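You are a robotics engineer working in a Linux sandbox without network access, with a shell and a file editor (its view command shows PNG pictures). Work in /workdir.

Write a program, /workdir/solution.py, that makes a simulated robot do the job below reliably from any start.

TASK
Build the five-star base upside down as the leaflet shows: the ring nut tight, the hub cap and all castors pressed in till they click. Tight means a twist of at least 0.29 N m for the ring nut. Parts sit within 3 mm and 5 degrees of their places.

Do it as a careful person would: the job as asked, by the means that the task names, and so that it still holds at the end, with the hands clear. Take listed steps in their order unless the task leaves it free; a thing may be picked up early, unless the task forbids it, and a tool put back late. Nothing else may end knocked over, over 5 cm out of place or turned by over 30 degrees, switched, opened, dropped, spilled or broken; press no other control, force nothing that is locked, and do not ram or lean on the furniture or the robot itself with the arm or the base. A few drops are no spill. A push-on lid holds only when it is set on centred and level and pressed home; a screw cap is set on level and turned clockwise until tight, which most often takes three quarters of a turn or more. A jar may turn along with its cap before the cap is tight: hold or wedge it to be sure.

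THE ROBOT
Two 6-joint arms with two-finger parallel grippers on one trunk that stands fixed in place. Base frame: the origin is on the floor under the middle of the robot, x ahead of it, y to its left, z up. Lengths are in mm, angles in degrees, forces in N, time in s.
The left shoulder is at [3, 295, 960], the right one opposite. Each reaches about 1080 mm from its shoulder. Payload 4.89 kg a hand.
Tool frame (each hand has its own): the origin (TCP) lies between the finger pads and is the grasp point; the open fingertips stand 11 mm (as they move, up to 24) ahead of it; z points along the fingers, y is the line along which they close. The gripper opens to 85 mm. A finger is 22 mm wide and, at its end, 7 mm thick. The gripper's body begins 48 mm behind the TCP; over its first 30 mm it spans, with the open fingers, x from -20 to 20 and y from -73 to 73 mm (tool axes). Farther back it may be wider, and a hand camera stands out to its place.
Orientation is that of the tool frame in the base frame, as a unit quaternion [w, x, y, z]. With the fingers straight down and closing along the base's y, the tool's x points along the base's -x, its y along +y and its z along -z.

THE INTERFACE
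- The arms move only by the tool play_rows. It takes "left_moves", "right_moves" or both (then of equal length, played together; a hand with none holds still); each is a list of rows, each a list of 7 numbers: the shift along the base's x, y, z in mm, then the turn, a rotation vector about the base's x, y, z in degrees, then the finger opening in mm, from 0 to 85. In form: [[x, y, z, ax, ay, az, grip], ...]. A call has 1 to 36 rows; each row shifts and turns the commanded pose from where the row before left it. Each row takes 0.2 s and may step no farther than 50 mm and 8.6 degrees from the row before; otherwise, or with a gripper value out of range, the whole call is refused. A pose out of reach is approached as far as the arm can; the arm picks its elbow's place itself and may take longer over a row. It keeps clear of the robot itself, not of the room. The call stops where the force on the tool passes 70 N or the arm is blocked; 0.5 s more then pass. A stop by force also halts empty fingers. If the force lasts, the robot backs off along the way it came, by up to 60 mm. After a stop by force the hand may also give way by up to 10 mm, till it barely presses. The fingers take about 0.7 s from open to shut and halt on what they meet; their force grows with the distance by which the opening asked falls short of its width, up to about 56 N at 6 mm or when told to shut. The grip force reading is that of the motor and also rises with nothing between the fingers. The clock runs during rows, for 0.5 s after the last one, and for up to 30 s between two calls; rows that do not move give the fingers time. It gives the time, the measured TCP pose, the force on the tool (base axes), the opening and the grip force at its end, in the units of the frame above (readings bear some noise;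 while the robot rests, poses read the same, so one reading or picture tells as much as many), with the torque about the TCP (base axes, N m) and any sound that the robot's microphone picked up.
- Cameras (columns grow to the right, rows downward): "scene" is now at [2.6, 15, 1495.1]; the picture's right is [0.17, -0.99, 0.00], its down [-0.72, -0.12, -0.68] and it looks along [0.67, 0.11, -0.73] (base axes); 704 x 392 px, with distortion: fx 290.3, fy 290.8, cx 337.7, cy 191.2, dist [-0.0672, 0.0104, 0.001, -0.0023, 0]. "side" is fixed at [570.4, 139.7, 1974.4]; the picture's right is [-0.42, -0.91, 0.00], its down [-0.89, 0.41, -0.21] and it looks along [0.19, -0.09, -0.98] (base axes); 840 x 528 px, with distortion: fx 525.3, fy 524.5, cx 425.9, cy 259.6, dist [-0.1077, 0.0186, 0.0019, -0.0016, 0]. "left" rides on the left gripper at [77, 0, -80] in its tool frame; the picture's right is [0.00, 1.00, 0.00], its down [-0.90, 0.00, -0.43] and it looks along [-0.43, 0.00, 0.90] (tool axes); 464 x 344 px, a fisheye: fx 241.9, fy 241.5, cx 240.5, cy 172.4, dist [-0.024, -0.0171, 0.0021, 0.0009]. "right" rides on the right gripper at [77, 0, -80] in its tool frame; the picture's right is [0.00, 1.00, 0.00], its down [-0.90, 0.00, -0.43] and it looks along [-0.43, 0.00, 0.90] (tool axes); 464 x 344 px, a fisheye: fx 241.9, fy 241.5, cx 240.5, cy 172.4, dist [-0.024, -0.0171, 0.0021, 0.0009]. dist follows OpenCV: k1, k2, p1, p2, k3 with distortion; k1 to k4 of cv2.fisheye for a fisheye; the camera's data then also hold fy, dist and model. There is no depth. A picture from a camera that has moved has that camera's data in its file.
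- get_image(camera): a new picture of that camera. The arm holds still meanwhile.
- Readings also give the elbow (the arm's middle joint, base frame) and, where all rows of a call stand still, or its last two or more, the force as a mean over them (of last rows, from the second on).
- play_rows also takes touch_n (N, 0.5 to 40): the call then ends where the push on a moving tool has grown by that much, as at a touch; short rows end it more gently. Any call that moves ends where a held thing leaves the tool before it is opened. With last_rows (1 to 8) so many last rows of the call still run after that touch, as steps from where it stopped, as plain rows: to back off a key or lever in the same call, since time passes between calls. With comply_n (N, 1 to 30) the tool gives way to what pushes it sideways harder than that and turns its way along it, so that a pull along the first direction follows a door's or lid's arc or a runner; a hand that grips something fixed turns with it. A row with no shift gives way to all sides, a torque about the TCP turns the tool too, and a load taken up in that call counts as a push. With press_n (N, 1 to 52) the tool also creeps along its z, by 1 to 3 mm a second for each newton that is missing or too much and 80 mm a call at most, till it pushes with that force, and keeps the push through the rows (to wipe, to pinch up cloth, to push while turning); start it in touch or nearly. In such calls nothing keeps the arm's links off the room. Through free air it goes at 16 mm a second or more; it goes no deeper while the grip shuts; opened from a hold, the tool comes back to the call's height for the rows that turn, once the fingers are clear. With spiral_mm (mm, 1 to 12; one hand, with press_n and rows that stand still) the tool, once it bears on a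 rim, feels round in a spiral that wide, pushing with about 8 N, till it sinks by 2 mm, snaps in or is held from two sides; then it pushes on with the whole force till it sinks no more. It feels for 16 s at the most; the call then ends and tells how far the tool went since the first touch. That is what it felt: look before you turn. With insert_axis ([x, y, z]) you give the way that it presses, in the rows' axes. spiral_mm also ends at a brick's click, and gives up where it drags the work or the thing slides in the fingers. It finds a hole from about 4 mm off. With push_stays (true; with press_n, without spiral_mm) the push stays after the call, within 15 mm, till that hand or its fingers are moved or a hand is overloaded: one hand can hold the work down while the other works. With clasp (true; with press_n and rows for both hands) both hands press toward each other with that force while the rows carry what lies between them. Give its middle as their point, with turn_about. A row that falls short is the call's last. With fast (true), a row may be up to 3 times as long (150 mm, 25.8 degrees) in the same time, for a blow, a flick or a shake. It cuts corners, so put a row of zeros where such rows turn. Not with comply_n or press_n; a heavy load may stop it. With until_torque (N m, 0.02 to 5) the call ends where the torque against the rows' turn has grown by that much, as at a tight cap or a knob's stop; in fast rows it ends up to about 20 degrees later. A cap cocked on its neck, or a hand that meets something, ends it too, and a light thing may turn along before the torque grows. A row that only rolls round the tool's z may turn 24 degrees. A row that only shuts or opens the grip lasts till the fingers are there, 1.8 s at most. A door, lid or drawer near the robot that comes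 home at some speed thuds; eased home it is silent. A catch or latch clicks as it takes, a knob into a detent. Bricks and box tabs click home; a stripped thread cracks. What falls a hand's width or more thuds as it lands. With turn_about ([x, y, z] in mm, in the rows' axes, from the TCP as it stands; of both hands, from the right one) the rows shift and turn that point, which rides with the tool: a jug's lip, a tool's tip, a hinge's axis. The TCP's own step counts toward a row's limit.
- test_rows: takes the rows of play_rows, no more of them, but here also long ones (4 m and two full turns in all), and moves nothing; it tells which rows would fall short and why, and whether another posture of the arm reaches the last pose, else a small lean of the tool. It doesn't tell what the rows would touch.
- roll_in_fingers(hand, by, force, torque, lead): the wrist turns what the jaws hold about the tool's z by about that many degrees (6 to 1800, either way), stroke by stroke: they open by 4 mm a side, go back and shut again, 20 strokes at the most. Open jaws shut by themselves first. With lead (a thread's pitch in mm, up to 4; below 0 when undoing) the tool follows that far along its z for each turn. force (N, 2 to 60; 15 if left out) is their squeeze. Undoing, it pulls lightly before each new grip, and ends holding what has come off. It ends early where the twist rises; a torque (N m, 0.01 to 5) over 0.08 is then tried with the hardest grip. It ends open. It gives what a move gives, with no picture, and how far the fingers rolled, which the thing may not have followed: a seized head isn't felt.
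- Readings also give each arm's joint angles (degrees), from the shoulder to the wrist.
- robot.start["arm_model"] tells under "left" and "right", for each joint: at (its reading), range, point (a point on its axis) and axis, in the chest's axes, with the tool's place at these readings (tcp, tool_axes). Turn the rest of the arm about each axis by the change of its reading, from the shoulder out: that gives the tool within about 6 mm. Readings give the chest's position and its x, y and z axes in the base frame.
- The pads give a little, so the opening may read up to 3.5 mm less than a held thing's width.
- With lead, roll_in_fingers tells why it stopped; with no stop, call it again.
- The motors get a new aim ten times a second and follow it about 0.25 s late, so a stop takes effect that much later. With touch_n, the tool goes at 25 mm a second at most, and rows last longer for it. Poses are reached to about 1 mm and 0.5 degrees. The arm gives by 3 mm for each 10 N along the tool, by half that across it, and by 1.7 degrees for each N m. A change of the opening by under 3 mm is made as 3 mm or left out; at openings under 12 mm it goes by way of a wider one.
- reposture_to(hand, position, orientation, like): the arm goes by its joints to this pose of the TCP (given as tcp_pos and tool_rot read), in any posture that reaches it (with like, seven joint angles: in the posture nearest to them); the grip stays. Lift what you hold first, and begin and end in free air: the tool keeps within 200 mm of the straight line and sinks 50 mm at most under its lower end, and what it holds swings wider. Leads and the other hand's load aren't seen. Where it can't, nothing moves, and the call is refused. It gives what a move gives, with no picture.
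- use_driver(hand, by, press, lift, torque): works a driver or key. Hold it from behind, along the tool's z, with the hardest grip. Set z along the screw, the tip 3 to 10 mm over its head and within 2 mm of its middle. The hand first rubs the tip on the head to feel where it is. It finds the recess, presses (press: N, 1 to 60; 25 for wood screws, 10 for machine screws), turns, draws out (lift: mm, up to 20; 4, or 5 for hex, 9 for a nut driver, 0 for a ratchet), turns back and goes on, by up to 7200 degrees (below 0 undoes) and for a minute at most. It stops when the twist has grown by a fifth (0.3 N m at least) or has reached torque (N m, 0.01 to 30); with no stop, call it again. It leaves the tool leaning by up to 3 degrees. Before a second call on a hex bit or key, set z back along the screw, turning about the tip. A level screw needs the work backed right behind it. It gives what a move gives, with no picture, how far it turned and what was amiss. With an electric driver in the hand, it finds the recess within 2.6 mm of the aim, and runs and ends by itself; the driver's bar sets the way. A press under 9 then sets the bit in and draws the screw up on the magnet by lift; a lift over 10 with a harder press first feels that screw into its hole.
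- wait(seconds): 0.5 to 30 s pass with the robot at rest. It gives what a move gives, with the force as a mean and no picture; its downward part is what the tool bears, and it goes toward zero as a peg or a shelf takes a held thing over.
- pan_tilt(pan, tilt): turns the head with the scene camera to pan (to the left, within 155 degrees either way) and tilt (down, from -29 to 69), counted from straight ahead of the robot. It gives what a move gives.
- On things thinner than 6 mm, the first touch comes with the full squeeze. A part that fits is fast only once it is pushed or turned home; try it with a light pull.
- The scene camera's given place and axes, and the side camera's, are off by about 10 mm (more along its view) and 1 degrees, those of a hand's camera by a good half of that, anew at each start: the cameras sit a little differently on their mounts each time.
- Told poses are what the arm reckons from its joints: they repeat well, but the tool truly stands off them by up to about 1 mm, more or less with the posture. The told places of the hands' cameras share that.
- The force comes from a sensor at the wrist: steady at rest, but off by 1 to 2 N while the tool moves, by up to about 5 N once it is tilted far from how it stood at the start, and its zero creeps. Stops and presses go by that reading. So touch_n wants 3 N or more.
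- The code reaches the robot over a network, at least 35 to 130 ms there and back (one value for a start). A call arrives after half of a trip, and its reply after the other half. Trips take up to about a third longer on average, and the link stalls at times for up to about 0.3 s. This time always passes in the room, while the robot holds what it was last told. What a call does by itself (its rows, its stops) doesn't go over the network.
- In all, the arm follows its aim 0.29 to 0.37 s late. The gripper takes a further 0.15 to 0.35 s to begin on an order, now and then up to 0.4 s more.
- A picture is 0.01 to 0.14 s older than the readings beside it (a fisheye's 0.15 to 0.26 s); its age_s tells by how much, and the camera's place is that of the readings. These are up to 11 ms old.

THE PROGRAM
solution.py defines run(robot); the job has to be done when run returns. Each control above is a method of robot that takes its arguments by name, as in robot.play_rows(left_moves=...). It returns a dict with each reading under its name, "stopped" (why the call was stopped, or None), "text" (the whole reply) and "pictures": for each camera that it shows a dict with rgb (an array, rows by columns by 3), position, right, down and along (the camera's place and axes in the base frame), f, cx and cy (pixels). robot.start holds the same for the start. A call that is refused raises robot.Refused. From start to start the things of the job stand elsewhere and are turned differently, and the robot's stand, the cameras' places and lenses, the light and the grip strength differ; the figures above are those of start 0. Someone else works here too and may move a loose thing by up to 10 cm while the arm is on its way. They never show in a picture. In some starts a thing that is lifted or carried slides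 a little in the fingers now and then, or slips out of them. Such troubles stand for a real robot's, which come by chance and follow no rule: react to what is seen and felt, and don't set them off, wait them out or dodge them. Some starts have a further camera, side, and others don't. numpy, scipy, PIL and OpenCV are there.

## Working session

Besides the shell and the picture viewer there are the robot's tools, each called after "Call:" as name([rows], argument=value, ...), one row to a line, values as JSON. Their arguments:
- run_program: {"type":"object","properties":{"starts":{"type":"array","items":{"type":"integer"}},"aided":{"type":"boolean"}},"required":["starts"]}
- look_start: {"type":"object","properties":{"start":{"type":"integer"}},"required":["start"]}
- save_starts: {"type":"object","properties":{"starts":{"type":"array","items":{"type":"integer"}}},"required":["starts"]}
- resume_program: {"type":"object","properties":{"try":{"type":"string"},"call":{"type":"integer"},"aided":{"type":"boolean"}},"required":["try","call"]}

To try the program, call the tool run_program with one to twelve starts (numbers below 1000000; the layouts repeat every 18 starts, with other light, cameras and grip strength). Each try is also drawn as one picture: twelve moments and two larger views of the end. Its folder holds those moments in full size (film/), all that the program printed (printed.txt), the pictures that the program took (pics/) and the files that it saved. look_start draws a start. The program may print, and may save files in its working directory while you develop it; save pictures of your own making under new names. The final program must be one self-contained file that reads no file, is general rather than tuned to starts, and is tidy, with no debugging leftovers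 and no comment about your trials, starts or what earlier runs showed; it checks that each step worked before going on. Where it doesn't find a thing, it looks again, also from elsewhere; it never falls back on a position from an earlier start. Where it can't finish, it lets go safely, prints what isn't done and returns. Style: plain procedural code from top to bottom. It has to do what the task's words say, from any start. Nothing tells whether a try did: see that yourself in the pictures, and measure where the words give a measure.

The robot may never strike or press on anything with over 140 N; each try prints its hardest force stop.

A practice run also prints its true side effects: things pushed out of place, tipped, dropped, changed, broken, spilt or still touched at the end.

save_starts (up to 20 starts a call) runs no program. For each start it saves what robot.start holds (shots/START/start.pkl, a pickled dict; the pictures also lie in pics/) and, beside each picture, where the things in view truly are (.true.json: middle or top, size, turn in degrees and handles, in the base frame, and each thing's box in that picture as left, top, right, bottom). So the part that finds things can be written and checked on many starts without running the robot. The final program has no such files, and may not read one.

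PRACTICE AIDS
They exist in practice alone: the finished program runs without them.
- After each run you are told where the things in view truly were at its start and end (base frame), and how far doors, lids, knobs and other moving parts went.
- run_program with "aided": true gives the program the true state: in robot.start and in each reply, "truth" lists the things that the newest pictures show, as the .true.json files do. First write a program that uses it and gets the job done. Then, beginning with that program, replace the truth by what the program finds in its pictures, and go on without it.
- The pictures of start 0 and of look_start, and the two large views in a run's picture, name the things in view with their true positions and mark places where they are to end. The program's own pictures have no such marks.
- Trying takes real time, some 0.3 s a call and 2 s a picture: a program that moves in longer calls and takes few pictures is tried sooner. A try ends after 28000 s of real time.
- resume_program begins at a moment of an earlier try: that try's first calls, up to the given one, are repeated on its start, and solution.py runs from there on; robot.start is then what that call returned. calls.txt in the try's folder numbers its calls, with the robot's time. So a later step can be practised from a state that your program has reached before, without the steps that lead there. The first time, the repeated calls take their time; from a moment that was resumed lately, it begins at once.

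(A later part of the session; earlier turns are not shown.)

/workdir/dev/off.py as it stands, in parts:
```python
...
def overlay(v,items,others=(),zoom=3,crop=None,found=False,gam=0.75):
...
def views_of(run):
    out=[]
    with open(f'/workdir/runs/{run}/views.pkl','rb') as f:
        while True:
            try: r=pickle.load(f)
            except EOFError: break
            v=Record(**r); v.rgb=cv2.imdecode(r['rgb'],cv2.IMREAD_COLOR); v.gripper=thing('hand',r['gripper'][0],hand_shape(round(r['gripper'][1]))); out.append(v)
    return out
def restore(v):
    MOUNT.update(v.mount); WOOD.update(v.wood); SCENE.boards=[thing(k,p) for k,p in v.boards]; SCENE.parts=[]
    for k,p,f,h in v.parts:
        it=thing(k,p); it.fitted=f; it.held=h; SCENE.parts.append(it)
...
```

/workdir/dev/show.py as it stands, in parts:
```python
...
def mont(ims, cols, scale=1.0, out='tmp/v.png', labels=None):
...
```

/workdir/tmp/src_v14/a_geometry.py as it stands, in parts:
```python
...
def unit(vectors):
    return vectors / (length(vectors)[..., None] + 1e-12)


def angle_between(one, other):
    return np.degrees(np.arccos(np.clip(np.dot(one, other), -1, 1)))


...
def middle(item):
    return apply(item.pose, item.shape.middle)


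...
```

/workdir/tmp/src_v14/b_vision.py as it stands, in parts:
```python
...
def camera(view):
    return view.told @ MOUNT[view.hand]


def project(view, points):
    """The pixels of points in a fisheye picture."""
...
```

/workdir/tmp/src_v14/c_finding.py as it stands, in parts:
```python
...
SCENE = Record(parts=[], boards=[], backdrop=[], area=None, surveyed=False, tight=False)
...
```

View /workdir/runs/016_start35/film.png

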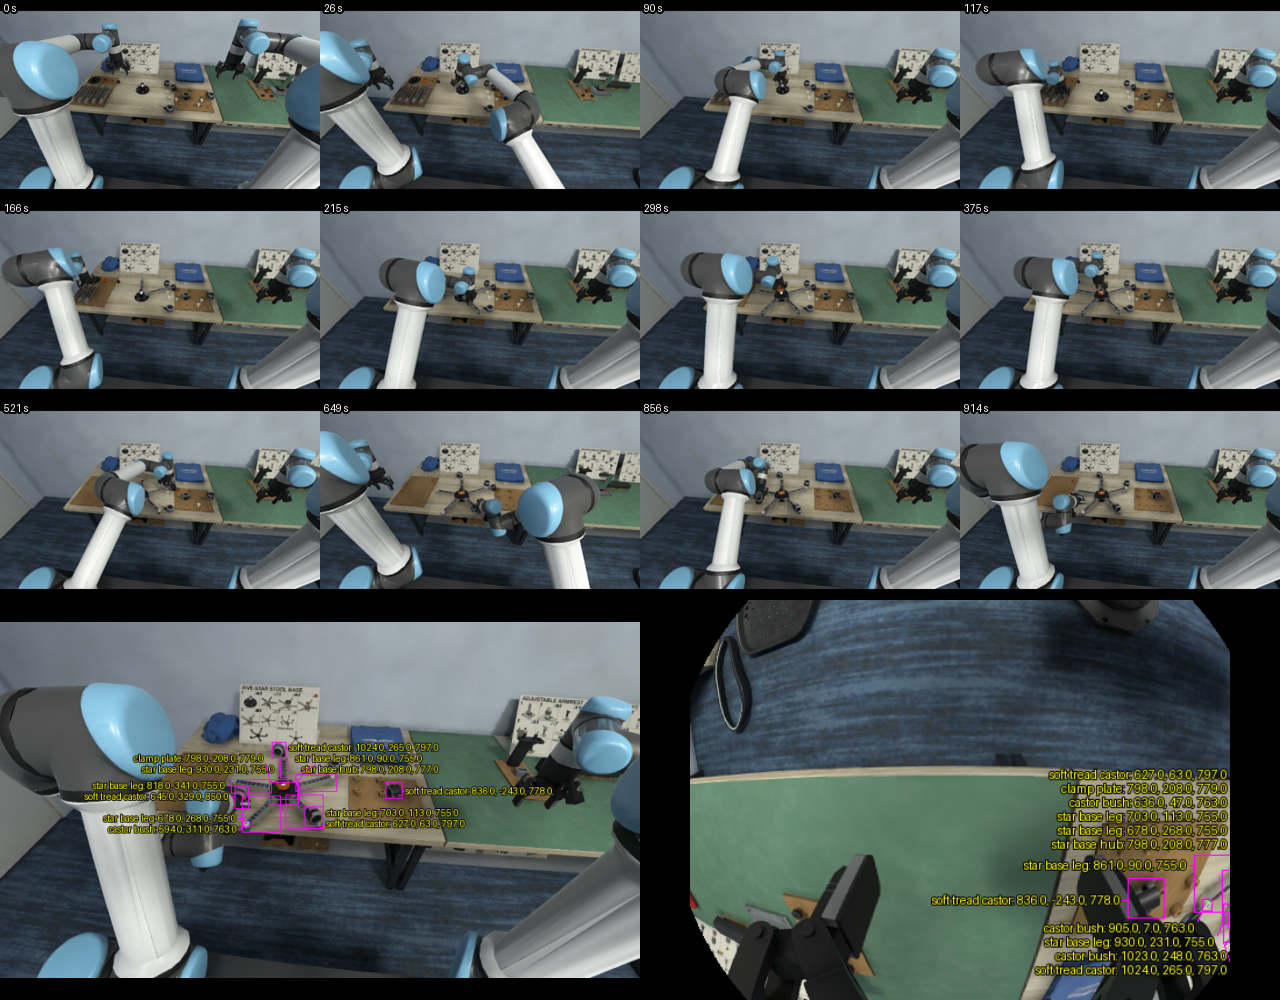

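```bash
cd /workdir && awk '$1>735 && $1<780' runs/016_start35/log.txt | cut -c1-200; awk '$1>831 && $1<846' runs/016_start35/log.txt | cut -c1-200;  awk '$1>899' runs/016_start35/log.txt | head -12 | cut -c1-200; cat tmp/v3.py; cat tmp/u1.py; cat dev/off.py
```

```text
 735.5    . l 9 [888.5 -36.6 828.3] lean 24 roll 155 F [-0.6  1.2  1.2] Mz -0.06 w 85.2  
 735.5    view 96 left
 735.5 inspect 0.63 castor [917.5 -54.8 767.8] z[-0.65  0.73 -0.22] yaw 38.8 moved [ 0.2 -0.5  0. ] [-0.6 -0.1  0.6]
 735.5 choice left 12.6 False 110 castor [917.5 -54.8 767.8] z[-0.65  0.73 -0.22] yaw 38.8
 739.8    . l 7 [917.8 -49.1 827.8] lean 30 roll 150 F [0.2 2.  1.7] Mz -0.07 w 65.2  
 742.7    . l 11 touch_=5 [917.6 -49.  778.2] lean 30 roll 150 F [0.5 1.3 2.1] Mz -0.07 w 65.2  
 744.7    . l 1 [917.5 -49.  778.3] lean 30 roll 150 F [0.3 1.9 2.1] Mz -0.05 w 54.4  
 752.4    . l 35 [709.9 382.9 793.1] lean 15 roll -7 F [1.5 1.6 0.2] Mz 0.05 w 54.4  
 754.7    . l 9 touch_=5 [711.3 383.3 773. ] lean 15 roll -8 F [1.8 1.3 0.9] Mz 0.05 w 54.4 the force on the tool changed by as much 
 755.9    . l 1 [711.3 383.3 773. ] lean 15 roll -7 F [1.3 1.4 0.7] Mz 0.03 w 64.8  
 756.8    . l 1 [717.5 382.7 796.7] lean 15 roll -7 F [ 1.3  1.6 -0.1] Mz 0.03 w 64.8  
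 756.8 choice left 4.0 True 14 castor [709.4 384.9 761.5] z[ 1. -0.  0.] yaw -90.1
 760.7    . l 10 [710.2 386.2 840.2] lean 0 roll 36 F [0.7 0.5 0.6] Mz -0.01 w 84.8  
 760.7    view 97 left
 763.0    . l 8 [716.  385.7 830.3] lean 0 roll -8 F [0.9 0.9 0.7] Mz 0.0 w 84.8  
 763.0    view 98 left
 763.0 inspect 0.73 castor [708.9 385.2 761.1] z[ 1.   -0.01  0.  ] yaw -90.6 moved [-0.6  0.3 -0.4] [-0.6 -0.1 -0.5]
 763.0 choice left 4.0 True 14 castor [708.9 385.2 761.1] z[ 1.   -0.01  0.  ] yaw -90.6
 767.1    . l 10 [714.  382.9 808.7] lean 45 roll -5 F [2.9 2.3 0.8] Mz 0.22 w 64.8  
 769.8    . l 10 touch_=5 [713.8 383.2 766.7] lean 45 roll -6 F [3.9 1.8 0.7] Mz 0.19 w 64.8  
 771.8    . l 1 [714.2 383.2 767.1] lean 45 roll -6 F [2.9 1.7 1.4] Mz 0.15 w 54.4  
 776.5    . l 20 [611.5 330.3 859.7] lean 45 roll -1 F [-1.2  0.1 -0.4] Mz -0.02 w 49.2  
 776.5    view 99 left
 776.5 hold 0.13 moved [-1.1  0.1 -0.7] [ 0.2  0.7 -0.1]
 776.5 MISHAP the castor has turned in the fingers | fitting 3 castor(s)
 779.2    . l 5 [611.9 330.6 929.8] lean 45 roll -1 F [-0.6  0.2 -1.4] Mz -0.04 w 49.2  
 779.2    view 100 left
 779.2 base 0.84 11 moved [1.1 0.2 0. ] [-0.   0.   0.1]
 831.2    . l 9 [723.3 381.4 829.6] lean 0 roll -23 F [0.5 1.  0. ] Mz -0.01 w 85.2  
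 831.2    view 112 left
 831.2 inspect 0.71 castor [717.7 383.2 761.1] z[ 0.99 -0.16 -0.01] yaw -99.0 moved [ 0.4 -0.2  0.5] [-0.5 -0.2  0.5]
 831.2 choice left 4.1 True 14 castor [717.7 383.2 761.1] z[ 0.99 -0.16 -0.01] yaw -99.0
 836.0    . l 10 [722.4 381.2 808.3] lean 45 roll -10 F [3.1 1.5 0.6] Mz 0.22 w 65.2  
 838.6    . l 10 touch_=5 [722.6 380.1 766.1] lean 45 roll -10 F [3.1 1.7 1.1] Mz 0.22 w 65.2  
 840.5    . l 1 [722.8 380.  766.3] lean 45 roll -10 F [3.4 1.6 0.4] Mz 0.24 w 54.4  
 845.1    . l 20 [613.4 329.7 860.7] lean 45 roll -1 F [-1.6 -0.4 -0.2] Mz 0.03 w 49.2  
 845.1    view 113 left
 845.1 hold 0.31 moved [-1.5 -1.5  0.7] [-0.1 -7.5 -0.5]
 845.1 MISHAP the castor has turned in the fingers | fitting 3 castor(s)
 899.9    . l 9 [722.6 379.  831.2] lean 0 roll -23 F [1.1 1.2 0.5] Mz 0.0 w 85.2  
 899.9    view 126 left
 899.9 inspect 0.71 castor [717.8 380.6 761.2] z[ 0.95 -0.32 -0.01] yaw -108.9 moved [ 0.8  0.1 -1.1] [-0.4  1.2 -0.2]
 899.9 choice left 4.1 True 14 castor [717.8 380.6 761.2] z[ 0.95 -0.32 -0.01] yaw -108.9
 904.3    . l 10 [722.6 377.6 809.2] lean 45 roll -16 F [2.9 1.8 0.9] Mz 0.25 w 65.2  
 907.0    . l 10 touch_=5 [722.6 377.5 766.5] lean 45 roll -16 F [ 2.9  1.7 -0.4] Mz 0.26 w 65.2  
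 909.0    . l 1 [722.8 377.6 766.9] lean 45 roll -16 F [2.4 1.4 0.8] Mz 0.2 w 54.4  
 913.7    . l 20 [611.6 330.1 860.3] lean 45 roll -1 F [-1.   0.8 -0.4] Mz -0.09 w 47.6  
 913.7    view 127 left
 913.7 hold 0.21 moved [-0.6  0.6 -1.1] [ 6.6  1.1 -6.5]
 913.7 MISHAP the castor has turned in the fingers | fitting 3 castor(s)
 913.7 Traceback (most recent call last):
exec(open('dev/off.py').read())
VERBOSE=True
def change(a, b): return 'moved %s %s' % ((b - a)[:3, 3], turn_vector(b[:3, :3] @ a[:3, :3].T))
ims=[];labs=[]
for a in sys.argv[1:]:
    run,idx=a.split(':'); V=views_of(run)
    for i in map(int,idx.split(',')):
        v=V[i]; restore(v); it=[p for p in SCENE.parts if p.held][0]; arm=ARMS[v.hand]; ARMS[HANDS[v.hand=='left']].load=None
        arm.pose=v.gripper.pose; arm.load=it; arm.hold=inverse(arm.pose)@it.pose
        ims.append(overlay(v,[it],SCENE.parts,zoom=5,crop=400)); labs.append(f'{run[-2:]}:{i} before')
        try: check_hold(v.hand,v)
        except RuntimeError as e: print(e)
        ims.append(overlay(v,[it],SCENE.parts,zoom=5,crop=400)); labs.append(f'{run[-2:]}:{i} after')
mont(ims,3,labels=labs)
exec(open('dev/off.py').read())
run=sys.argv[1]; idx=[int(a) for a in sys.argv[2:]]
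V=views_of(run); ims=[]
for i in idx:
    restore(V[i]); ims.append(overlay(V[i],SCENE.parts,zoom=2))
mont(ims,2,labels=idx)
import os; os.environ["OMP_NUM_THREADS"]=os.environ["OPENBLAS_NUM_THREADS"]="1"
import glob,pickle,sys,time,cv2; cv2.setNumThreads(1)
for f in sorted(glob.glob('/workdir/src/[a-y]_*.py')): exec(compile(open(f).read(),f,'exec'))
sys.path.insert(0,'/workdir/dev')
from show import mont
from scipy.spatial.transform import Rotation as Rot
np.set_printoptions(suppress=True,linewidth=200,precision=2)
def qR(q): return Rot.from_quat([q[1],q[2],q[3],q[0]]).as_matrix()
def load(run):
    out=[]
    for name,h,r in pickle.load(open(glob.glob(f'/workdir/runs/{run}/shots.pkl')[0],'rb')):
        v=new_view(h,r['pictures'][h],frame(r[h+'_tcp_pos'],qR(r[h+'_tool_rot'])),r[h+'_gripper_width']); v.name=name; v.truth=r.get('truth',[]); out.append(v)
    return out
def overlay(v,items,others=(),zoom=3,crop=None,found=False,gam=0.75):
    im=cv2.resize((255*(v.rgb/255.)**gam).astype(np.uint8),None,fx=zoom,fy=zoom,interpolation=cv2.INTER_CUBIC)
    for it in items:
        l=outline(v,it,list(others) or items)
        if not len(l.points): continue
        for p,w in zip(project(v,apply(it.pose,l.points)),l.weight):
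            cv2.circle(im,tuple(int(x) for x in np.round((p+0.5)*zoom-0.5)),1,(255,0,0) if w==1 else (0,255,0),-1)
    if crop:
        c=(project(v,middle(items[0]))*zoom).astype(int); im=cv2.getRectSubPix(im,(crop,crop),(float(c[0]),float(c[1])))
    return im
def mountvec(h): return np.r_[MOUNT[h][:3,3],turn_vector(MOUNT[h][:3,:3])]
def say(it): return '%s %s z%s yaw %.1f'%(it.kind,middle(it).round(1),it.pose[:3,2].round(2),heading(it.pose[:3,0]))
def truehub(V): 
    t=[t for v in V for t in v.truth if 'hub' in t['name']][0]; return thing('hub',frame([*t['centre'][:2],740],turn(Z,t['yaw']+90)))
def usecal(s):
    c=pickle.load(open('/workdir/tmp/cal.pkl','rb'))[s]; MOUNT.update(c[0]); WOOD.update(c[1])

import json
def truths(s):
    T={}
    for f in glob.glob(f'/workdir/shots/{s}/pics/*.true.json'):
        d=json.load(open(f))
        for t in (d if isinstance(d,list) else d['things']): T[(t['name'],tuple(t['centre']))]=t
    return list(T.values())
def boxcentre(it):
    c=apply(it.pose,it.shape.corners); return (c.min(0)+c.max(0))/2

def views_of(run):
    out=[]
    with open(f'/workdir/runs/{run}/views.pkl','rb') as f:
        while True:
            try: r=pickle.load(f)
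            except EOFError: break
            v=Record(**r); v.rgb=cv2.imdecode(r['rgb'],cv2.IMREAD_COLOR); v.gripper=thing('hand',r['gripper'][0],hand_shape(round(r['gripper'][1]))); out.append(v)
    return out
def restore(v):
    MOUNT.update(v.mount); WOOD.update(v.wood); SCENE.boards=[thing(k,p) for k,p in v.boards]; SCENE.parts=[]
    for k,p,f,h in v.parts:
        it=thing(k,p); it.fitted=f; it.held=h; SCENE.parts.append(it)
def showv(run,idx,cols=3,zoom=1.3,over=True):
    V=views_of(run); ims=[]
    for i in idx:
        restore(V[i]); ims.append(overlay(V[i],SCENE.parts if over and WOOD else [],zoom=zoom))
    mont(ims,cols,labels=idx); return V

VERBOSE=False
def trace(*w):
    if VERBOSE: print(*w)
def survey_views(s):
    if s<12:
        V=load(f'007_start{s}'); usecal(s); return [v for v in V if v.name=='survey']
    V=views_of(f'010_start{s}'); restore(V[17]); SCENE.parts=[]; return V[:8]
```

```bash
cd /workdir && cat > tmp/x1.py <<'E'
exec(open('dev/off.py').read())
run=sys.argv[1]; V=views_of(run); ims=[]; labs=[]
for i in map(int,sys.argv[2:]):
    v=V[i]; restore(v)
    held=[p for p in SCENE.parts if p.held]
    eye=camera(v)
    it=held[0] if held else min([p for p in SCENE.parts if not p.fitted],key=lambda p:angle_between(unit(middle(p)-eye[:3,3]),eye[:3,2]))
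    a=overlay(v,[it],SCENE.parts,zoom=4,crop=420,gam=0.55)
    im=cv2.resize((255*(v.rgb/255.)**0.55).astype(np.uint8),None,fx=4,fy=4,interpolation=cv2.INTER_CUBIC); c=project(v,middle(it))*4
    ims+=[cv2.getRectSubPix(im,(420,420),(float(c[0]),float(c[1]))),a]; labs+=[i,i]
mont(ims,4,labels=labs)
E
python3 tmp/x1.py 016_start35 98 99 112 113 126 127
```

```text
(no output)
```

View /workdir/tmp/v.png

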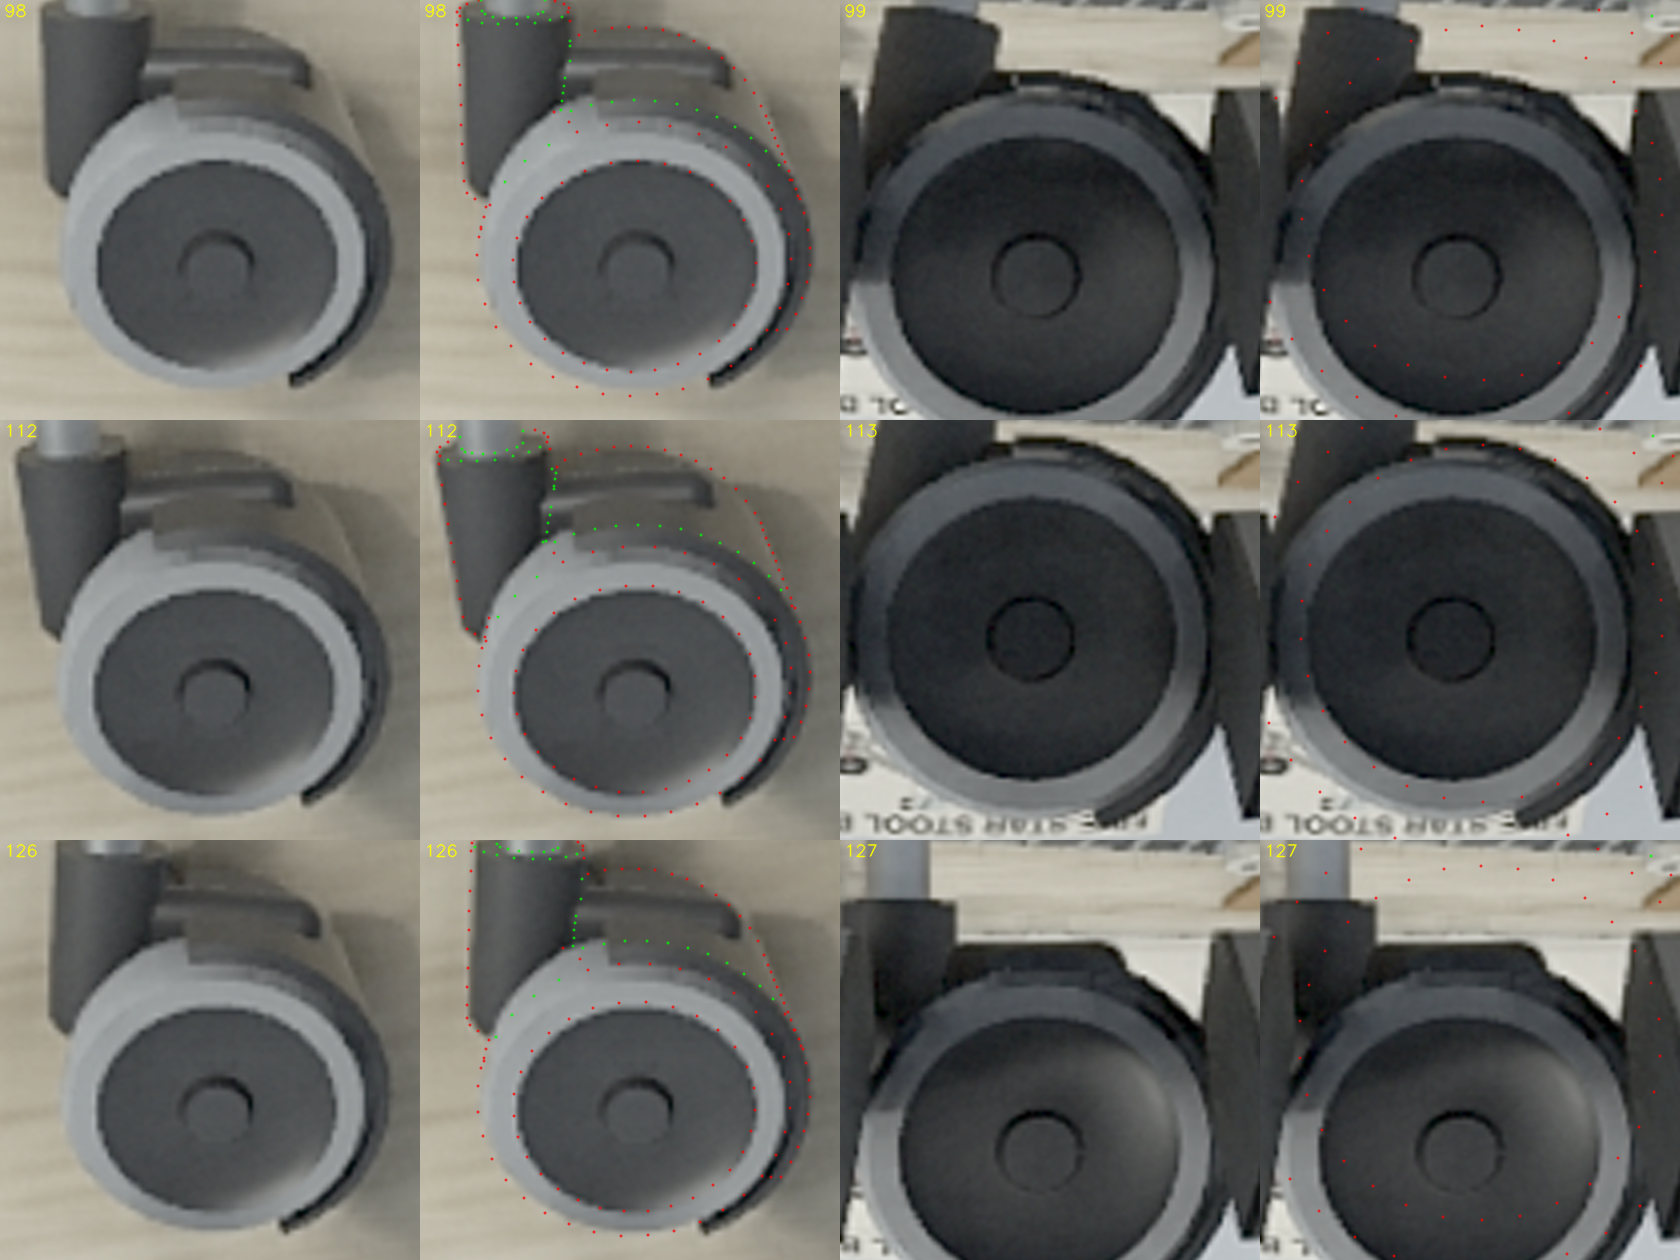

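```bash
cd /workdir && cat > tmp/x2.py <<'E'
import glob,re,sys
for f in sorted(glob.glob('/workdir/runs/01[0-9]_*/log.txt')+glob.glob('/workdir/runs/02[0-9]_*/log.txt')):
    L=open(f).read().splitlines(); cur=None
    for i,l in enumerate(L):
        m=re.match(r'\s*([\d.]+) choice (\w+) (\S+) (\w+) (\d+) (\w+) \[(.*?)\] z\[(.*?)\]',l)
        if m: cur=dict(t=m[1],hand=m[2],direct=m[4],g=int(m[5]),kind=m[6],at=m[7],z=m[8],w=[],i=i); continue
        if cur is None: continue
        m=re.match(r'\s*([\d.]+)    \. \w (\d+) .*?\[(.*?)\] lean (\S+) roll (\S+) .* w ([\d.]+)',l)
        if m: cur['w'].append((float(m[6]),m[3],m[1],m[2]))
        if (' hold ' in l or 'MISHAP' in l) and cur['kind']==sys.argv[1] and len(cur['w'])>=4:
            ws=[w[0] for w in cur['w']]
            print(f.split('/')[-2],cur['t'],cur['hand'][0],'g',cur['g'],'z%s'%cur['at'].split()[-1],'w',ws[2:5],'rows',cur['w'][3][3],l[7:90]); cur=None
E
python3 tmp/x2.py castor | sort -k5,5n -s | cut -c1-170
```

```text
012_start18 592.3 r g 0 z803.9 w [43.2, 43.2] rows 23 hold 0.75 moved [-1.6  1.  -0.2] [1.  7.9 0.4]
012_start18 630.5 r g 0 z803.8 w [43.2, 23.6] rows 26 MISHAP the castor slipped out of the fingers
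012_start18 686.2 r g 0 z808.2 w [43.6, 43.6] rows 21 hold 0.73 moved [-0.3  1.9 -0.8] [ 1.4  1.3 -0.1]
012_start20 658.5 r g 0 z808.4 w [43.2, 43.2] rows 28 hold 0.64 moved [ 1.   0.6 -0.5] [-0.5  1.1  0.5]
012_start22 724.7 r g 0 z808.9 w [43.6, 43.6] rows 25 hold 0.8 moved [ 0.2  1.2 -0.4] [-0.8  0.5  0.8]
013_start37 1098.5 r g 0 z808.5 w [43.2, 65.3] rows 17 MISHAP injected drop of the castor | fitting 5 castor(s)
013_start37 1447.5 l g 0 z764.1 w [20.5, 10.6, 30.7] rows 1 MISHAP injected drop of the castor | fitting 2 castor(s)
013_start39 1388.2 r g 0 z807.4 w [43.7, 65.5] rows 14 MISHAP injected drop of the castor | fitting 4 castor(s)
016_start33 617.8 r g 0 z803.9 w [43.2, 43.2] rows 29 hold 0.73 moved [ 0.6  1.  -1.5] [0.4 2.4 0.6]
016_start33 653.8 r g 0 z808.4 w [43.6, 43.6] rows 21 hold 0.62 moved [-0.1  1.9 -0.9] [0.4 0.7 1.2]
016_start34 638.4 r g 0 z807.8 w [43.2, 43.2] rows 19 hold 0.71 moved [ 1.7  0.2 -0.3] [-0.1  1.6  0.4]
016_start36 616.6 r g 0 z803.4 w [43.2, 43.2] rows 23 hold 0.74 moved [-0.3  0.2 -1.3] [-0.   2.1 -0.7]
016_start36 650.5 r g 0 z803.3 w [43.2, 43.2] rows 27 hold 0.64 moved [-0.8  1.6 -0.6] [ 0.8 -0.2  0.8]
011_start19 891.7 r g 1 z764.6 w [43.2, 43.2] rows 17 hold 0.63 moved [-0.5  0.8  0. ] [-0.1  0.2  0.2] [63. 50. 50. 52. 27. 46. 37. 19. 
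011_start21 851.8 r g 1 z764.3 w [43.2, 43.2] rows 23 hold 0.65 moved [ 0.6 -0.  -0.1] [ 0.   0.5 -0.1] [65. 57. 47. 50. 49. 43. 42. 33. 
011_start16 637.8 r g 2 z807.9 w [43.2, 43.2] rows 22 hold 0.54 moved [-0.9 -0.4 -0.3] [ 0.   0.1 -0.2] [54. 44. 49. 30. 23. 40. 24. 18. 
011_start19 800.7 r g 2 z807.8 w [43.6, 43.6] rows 22 hold 0.56 moved [-1.6 -0.5 -0.6] [-0.2 -0.2 -0.1] [56. 40. 50. 34. 26. 37. 27. 28. 
011_start21 755.9 r g 2 z807.7 w [43.6, 43.6] rows 24 hold 0.43 moved [-1.6  0.4 -0.5] [ 0.4 -0.3 -0.1] [43. 38. 41. 18. 16. 22. 13. 13. 
013_start37 1547.0 l g 2 z765.1 w [43.6, 43.6] rows 22 hold 0.63 moved [-0.   0.5 -1.6] [-0.8 -0.1 -0.3]
016_start36 758.7 l g 2 z764.6 w [43.2, 43.2] rows 19 hold 0.68 moved [-0.3 -0.2 -1.4] [-0.5  1.1 -0.3]
013_start39 1991.2 l g 6 z765.7 w [43.3, 43.3] rows 22 hold 0.76 moved [-0.9 -0.6  1. ] [  0.1 -17.   -0.1]
011_start16 931.2 l g 14 z760.3 w [54.0, 54.0] rows 24 hold 0.25 moved [-0.9  2.2 -0.1] [ 0.2 -7.1  0.4] [15. 11. 25. 14. 10.  6. 10.  8. 
011_start16 1003.2 l g 14 z760.6 w [54.0, 54.0] rows 20 hold 0.43 moved [-0.2  2.5  0.2] [ 0.2 -0.1  0.5] [43. 23. 36. 15. 21.  8. 10.  6. 
011_start16 1315.0 l g 14 z760.4 w [54.4, 54.4] rows 21 hold 0.22 moved [-0.9  2.1 -0.1] [ 0.2 -7.2  0.4] [14. 11. 22.  9. 12.  7.  8.  2. 
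011_start16 1385.6 l g 14 z760.8 w [54.4, 54.4] rows 20 hold 0.3 moved [0.3 1.9 0. ] [ 0.3 -0.1  0.3] [30. 14. 25. 14. 16. 11.  8.  5. 11. 
011_start16 1452.6 l g 14 z760.7 w [54.0, 54.0] rows 20 hold 0.29 moved [0.4 1.8 0.1] [ 0.3 -0.1  0.3] [29. 17. 28. 28. 22.  8.  7.  4.  8.
011_start19 958.5 l g 14 z760.7 w [54.4, 54.4] rows 21 hold 0.13 moved [0.3 0.4 0. ] [ 0.  -0.   0.1] [13. 12.  6. 10.  5.  3.  6.  3.  1.
011_start19 1050.9 l g 14 z760.8 w [54.4, 54.0] rows 19 hold 0.12 moved [ 1.   0.3 -0. ] [0.  7.1 0.1] [10. 12.  7. 11.  7.  4.  4.  2.  2.
011_start19 1169.9 l g 14 z760.6 w [54.4, 54.0] rows 19 hold 0.36 moved [-0.6  2.7 -0.2] [0.2 0.5 0.4] [36. 14.  7. 10.  5.  3.  7.  3.  3.
011_start19 1271.1 l g 14 z760.3 w [54.4, 54.4] rows 25 hold 0.32 moved [-0.3  2.6 -0.3] [0.3 0.4 0.4] [32. 13.  6.  9.  3.  4.  6.  4.  1.
011_start21 890.9 l g 14 z767.4 w [54.4, 54.4] rows 21 hold 0.43 moved [-0.2  2.2  2. ] [-0.1  0.7  0.5] [28. 17. 29. 43. 23.  6. 10.  5. 
011_start21 933.3 r g 14 z760.1 w [54.0, 54.0] rows 21 hold 0.11 moved [2.  0.1 2.1] [ 0.  -0.2 -0. ] [ 8. 11.  8. 11.  4.  6.  6.  3.  4.
011_start21 1027.8 l g 14 z760.8 w [54.4, 54.4] rows 19 hold 0.42 moved [-0.3  2.4  0.2] [ 0.2 -0.   0.4] [42. 24. 38. 11. 26.  7.  6.  3. 
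011_start21 1127.1 l g 14 z760.3 w [54.4, 54.4] rows 19 hold 0.34 moved [-1.9  2.5 -0.3] [ 0.1 -6.7  0.4] [25. 14. 34.  9. 20.  7.  6.  5. 
011_start21 1195.8 l g 14 z760.6 w [54.4, 54.4] rows 19 hold 0.41 moved [-1.5  2.3 -0.3] [ 0.1 -6.6  0.4] [35. 22. 41. 12. 30.  7.  7.  4. 
011_start21 1284.0 l g 14 z760.6 w [54.0, 54.0] rows 19 hold 0.56 moved [0.8 2.3 0.1] [ 0.1 -0.2  0.4] [56. 28. 43. 42. 34. 14.  7.  3. 14.
011_start21 1369.6 l g 14 z760.5 w [54.4, 54.4] rows 20 hold 0.33 moved [-2.3  2.  -0.2] [ 0.1 -6.6  0.3] [30. 27. 33. 13. 27.  6.  7.  3. 
012_start18 719.1 r g 14 z768.1 w [54.7, 54.7] rows 29 hold 0.77 moved [-0.6  1.1  0.5] [0.3 0.5 0.5]
012_start18 833.5 l g 14 z760.5 w [54.4, 54.4] rows 29 hold 0.72 moved [ 0.2 -0.4 -0.7] [ 0.   0.3 -0. ]
012_start20 815.5 l g 14 z760.6 w [54.4, 54.4] rows 22 hold 0.75 moved [-0.   0.7 -0.4] [-0.6  0.3  0.2]
012_start20 884.5 l g 14 z761.2 w [54.4, 54.0] rows 23 hold 0.69 moved [ 0.1 -0.4  0.5] [-2.4 -0.6  1.7]
012_start22 763.1 r g 14 z769.5 w [54.4, 52.8] rows 34 hold 0.7 moved [-1.3  0.6 -1. ] [-6.2 -0.6  7.6]
012_start22 872.9 l g 14 z760.7 w [54.4, 54.4] rows 22 hold 0.72 moved [ 0.1 -0.4 -0.5] [-0.4  0.1  0.1]
012_start22 939.0 l g 14 z760.1 w [54.4, 54.4] rows 24 hold 0.66 moved [ 0.7 -0.3 -0.3] [-0.3 -0.1  0.2]
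013_start24 1277.7 r g 14 z766.3 w [54.4, 74.9] rows 12 MISHAP injected drop of the castor | fitting 5 castor(s)
013_start24 1342.1 r g 14 z760.3 w [54.4, 53.6] rows 25 hold 0.75 moved [0.3 0.7 0.5] [-3.5 -1.2  5.4]
013_start24 1566.5 l g 14 z760.6 w [65.2, 65.2] rows 4 MISHAP the fingers met something on their way down | fitting 4 castor(s)
013_start24 1686.0 l g 14 z761.1 w [54.4, 54.4] rows 21 hold 0.73 moved [ 0.6 -0.3 -0.4] [-0.4 -0.1  1. ]
013_start24 1725.3 r g 14 z767.5 w [64.1, 54.4, 75.2] rows 1 MISHAP injected drop of the castor | fitting 3 castor(s)
013_start24 1790.6 r g 14 z760.5 w [54.4, 54.4] rows 25 hold 0.7 moved [-0.7  1.5 -0. ] [-0.8 -0.3  1.2]
013_start24 1936.9 l g 14 z761.2 w [64.8, 64.8] rows 4 MISHAP the fingers met something on their way down | fitting 2 castor(s)
013_start24 2023.0 l g 14 z760.2 w [54.0, 54.0] rows 26 hold 0.73 moved [ 1.4 -0.3 -0.9] [0.  0.2 0.4]
013_start24 2093.2 l g 14 z761.4 w [54.4, 54.0] rows 24 hold 0.69 moved [1.5 0.1 0.5] [-1.6 -0.6  1.8]
013_start37 1194.8 l g 14 z760.5 w [54.5, 54.5] rows 23 hold 0.69 moved [ 0.8  1.4 -0.7] [-0.1 -0.4  0.3]
013_start37 1267.1 r g 14 z760.1 w [54.1, 54.1] rows 27 hold 0.7 moved [ 1.   0.6 -0.3] [-0.1 -0.2  1.2]
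013_start37 1406.5 l g 14 z761.2 w [54.5, 54.5] rows 20 hold 0.7 moved [-0.5  0.8 -0.4] [-0.5 -0.3  0.4]
013_start39 1452.1 l g 14 z767. w [54.4, 54.4] rows 22 hold 0.71 moved [ 0.4  0.9 -0.5] [-0.5  0.   0.9]
013_start39 1492.8 r g 14 z760.1 w [54.4, 54.4] rows 25 hold 0.67 moved [ 1.   0.5 -0.5] [ 0.  -0.4  0.4]
013_start39 1783.7 r g 14 z769.1 w [54.4, 54.4] rows 27 hold 0.68 moved [1.8 0.1 0.1] [ 0.2 -0.1  0.4]
016_start33 742.7 r g 14 z764.9 w [54.4, 54.4] rows 31 hold 0.72 moved [ 1.1  1.  -0.1] [ 0.  -0.2  0.4]
016_start33 810.9 l g 14 z760.5 w [54.4, 54.4] rows 25 hold 0.69 moved [ 0.   0.6 -1.1] [-0.4 -0.1  0.5]
016_start33 874.6 l g 14 z760.4 w [54.4, 54.4] rows 20 hold 0.68 moved [ 1.   0.8 -0.7] [-0.2 -0.1  0.2]
016_start34 673.0 r g 14 z759.2 w [54.3, 54.3] rows 29 hold 0.73 moved [ 3.  -0.1  0.6] [-0.4 -0.1  0.5]
016_start34 715.7 l g 14 z769.1 w [54.3, 54.3] rows 30 hold 0.74 moved [ 0.7  0.8 -0.5] [-0.2 -0.1  0.5]
016_start34 790.1 l g 14 z760.7 w [54.3, 54.3] rows 22 hold 0.76 moved [0.6 1.  0.5] [-0.  -0.5  0.3]
016_start34 862.0 l g 14 z761.1 w [54.8, 54.3] rows 22 hold 0.72 moved [-0.1  0.7  0.5] [-0.1 -0.4  0.2]
016_start35 585.7 l g 14 z761.7 w [54.4, 53.6] rows 28 hold 0.73 moved [-0.3  0.2  0.3] [-2.7 -2.4  1.7]
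016_start35 626.8 r g 14 z768.9 w [54.4, 54.4] rows 29 hold 0.71 moved [0.7 0.1 0.3] [ 0.4 -0.5  0.7]
016_start35 763.0 l g 14 z761.1 w [54.4, 49.2] rows 20 hold 0.13 moved [-1.1  0.1 -0.7] [ 0.2  0.7 -0.1]
016_start35 831.2 l g 14 z761.1 w [54.4, 49.2] rows 20 hold 0.31 moved [-1.5 -1.5  0.7] [-0.1 -7.5 -0.5]
016_start35 899.9 l g 14 z761.2 w [54.4, 47.6] rows 20 hold 0.21 moved [-0.6  0.6 -1.1] [ 6.6  1.1 -6.5]
016_start36 690.6 r g 14 z767.8 w [54.4, 54.4] rows 29 hold 0.72 moved [-0.5  1.4  0. ] [ 0.  -0.2  1.3]
016_start36 823.7 l g 14 z761.4 w [54.4, 54.4] rows 29 hold 0.7 moved [-0.1  1.  -0.2] [-1.  -0.2  0.9]
011_start16 1139.9 l g 15 z760.6 w [54.4, 54.4] rows 21 hold 0.58 moved [ 0.9 -2.4  0.3] [-0.3 -0.2 -0.5] [58. 20. 38. 50. 34. 10. 12.  5. 
011_start16 1242.0 l g 15 z760.3 w [54.4, 54.4] rows 17 hold 0.47 moved [-0.1 -2.2  0.1] [-0.3  0.1 -0.4] [47. 27. 33. 12. 34. 10.  7.  6. 
012_start20 695.5 r g 15 z769.4 w [54.4, 54.4] rows 27 hold 0.68 moved [ 0.6 -0.1 -0.6] [ 0.5 -0.3 -0.3]
012_start22 808.6 l g 15 z808.2 w [54.8, 53.6] rows 23 hold 0.63 moved [ 0.7 -0.8  0.8] [ 2.3 -0.8 -2.6]
012_start20 732.5 r g 17 z766.6 w [54.4, 54.4] rows 23 hold 0.6 moved [ 0.4 -1.  -2.5] [-0.3 -3.9 -0.2]
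013_start39 1899.4 l g 45 z765.3 w [43.3, 65.1] rows 9 MISHAP injected drop of the castor | fitting 1 castor(s)
013_start37 1585.6 r g 62 z760.1 w [63.4, 58.7, 63.4] rows 1 MISHAP the part wasn't between the fingers | fitting 1 castor(s)
013_start37 1714.7 r g 62 z760.9 w [56.4, 62.7, 62.7] rows 1 MISHAP the part wasn't between the fingers | fitting 1 castor(s)
016_start35 667.5 r g 114 z769.8 w [54.4, 0.0] rows 21 MISHAP the castor slipped out of the fingers | fitting 3 castor(s)
013_start24 1414.8 r g 120 z760.5 w [64.8, 54.4, 74.9] rows 1 MISHAP injected drop of the castor | fitting 4 castor(s)
013_start39 1537.7 l g 121 z760.7 w [54.4, 75.1] rows 9 MISHAP injected drop of the castor | fitting 2 castor(s)
013_start39 1720.5 r g 122 z775.8 w [51.4, 17.8] rows 18 MISHAP the castor slipped out of the fingers | fitting 2 castor(s)
013_start39 1594.8 r g 136 z769.8 w [63.3, 58.8, 63.6] rows 1 MISHAP the part wasn't between the fingers | fitting 2 castor(s)
013_start39 1660.7 r g 136 z769.4 w [63.3, 60.7, 63.3] rows 1 MISHAP the part wasn't between the fingers | fitting 2 castor(s)
013_start37 1307.6 r g 147 z769.7 w [50.5, 74.9] rows 12 MISHAP injected drop of the castor | fitting 3 castor(s)
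```

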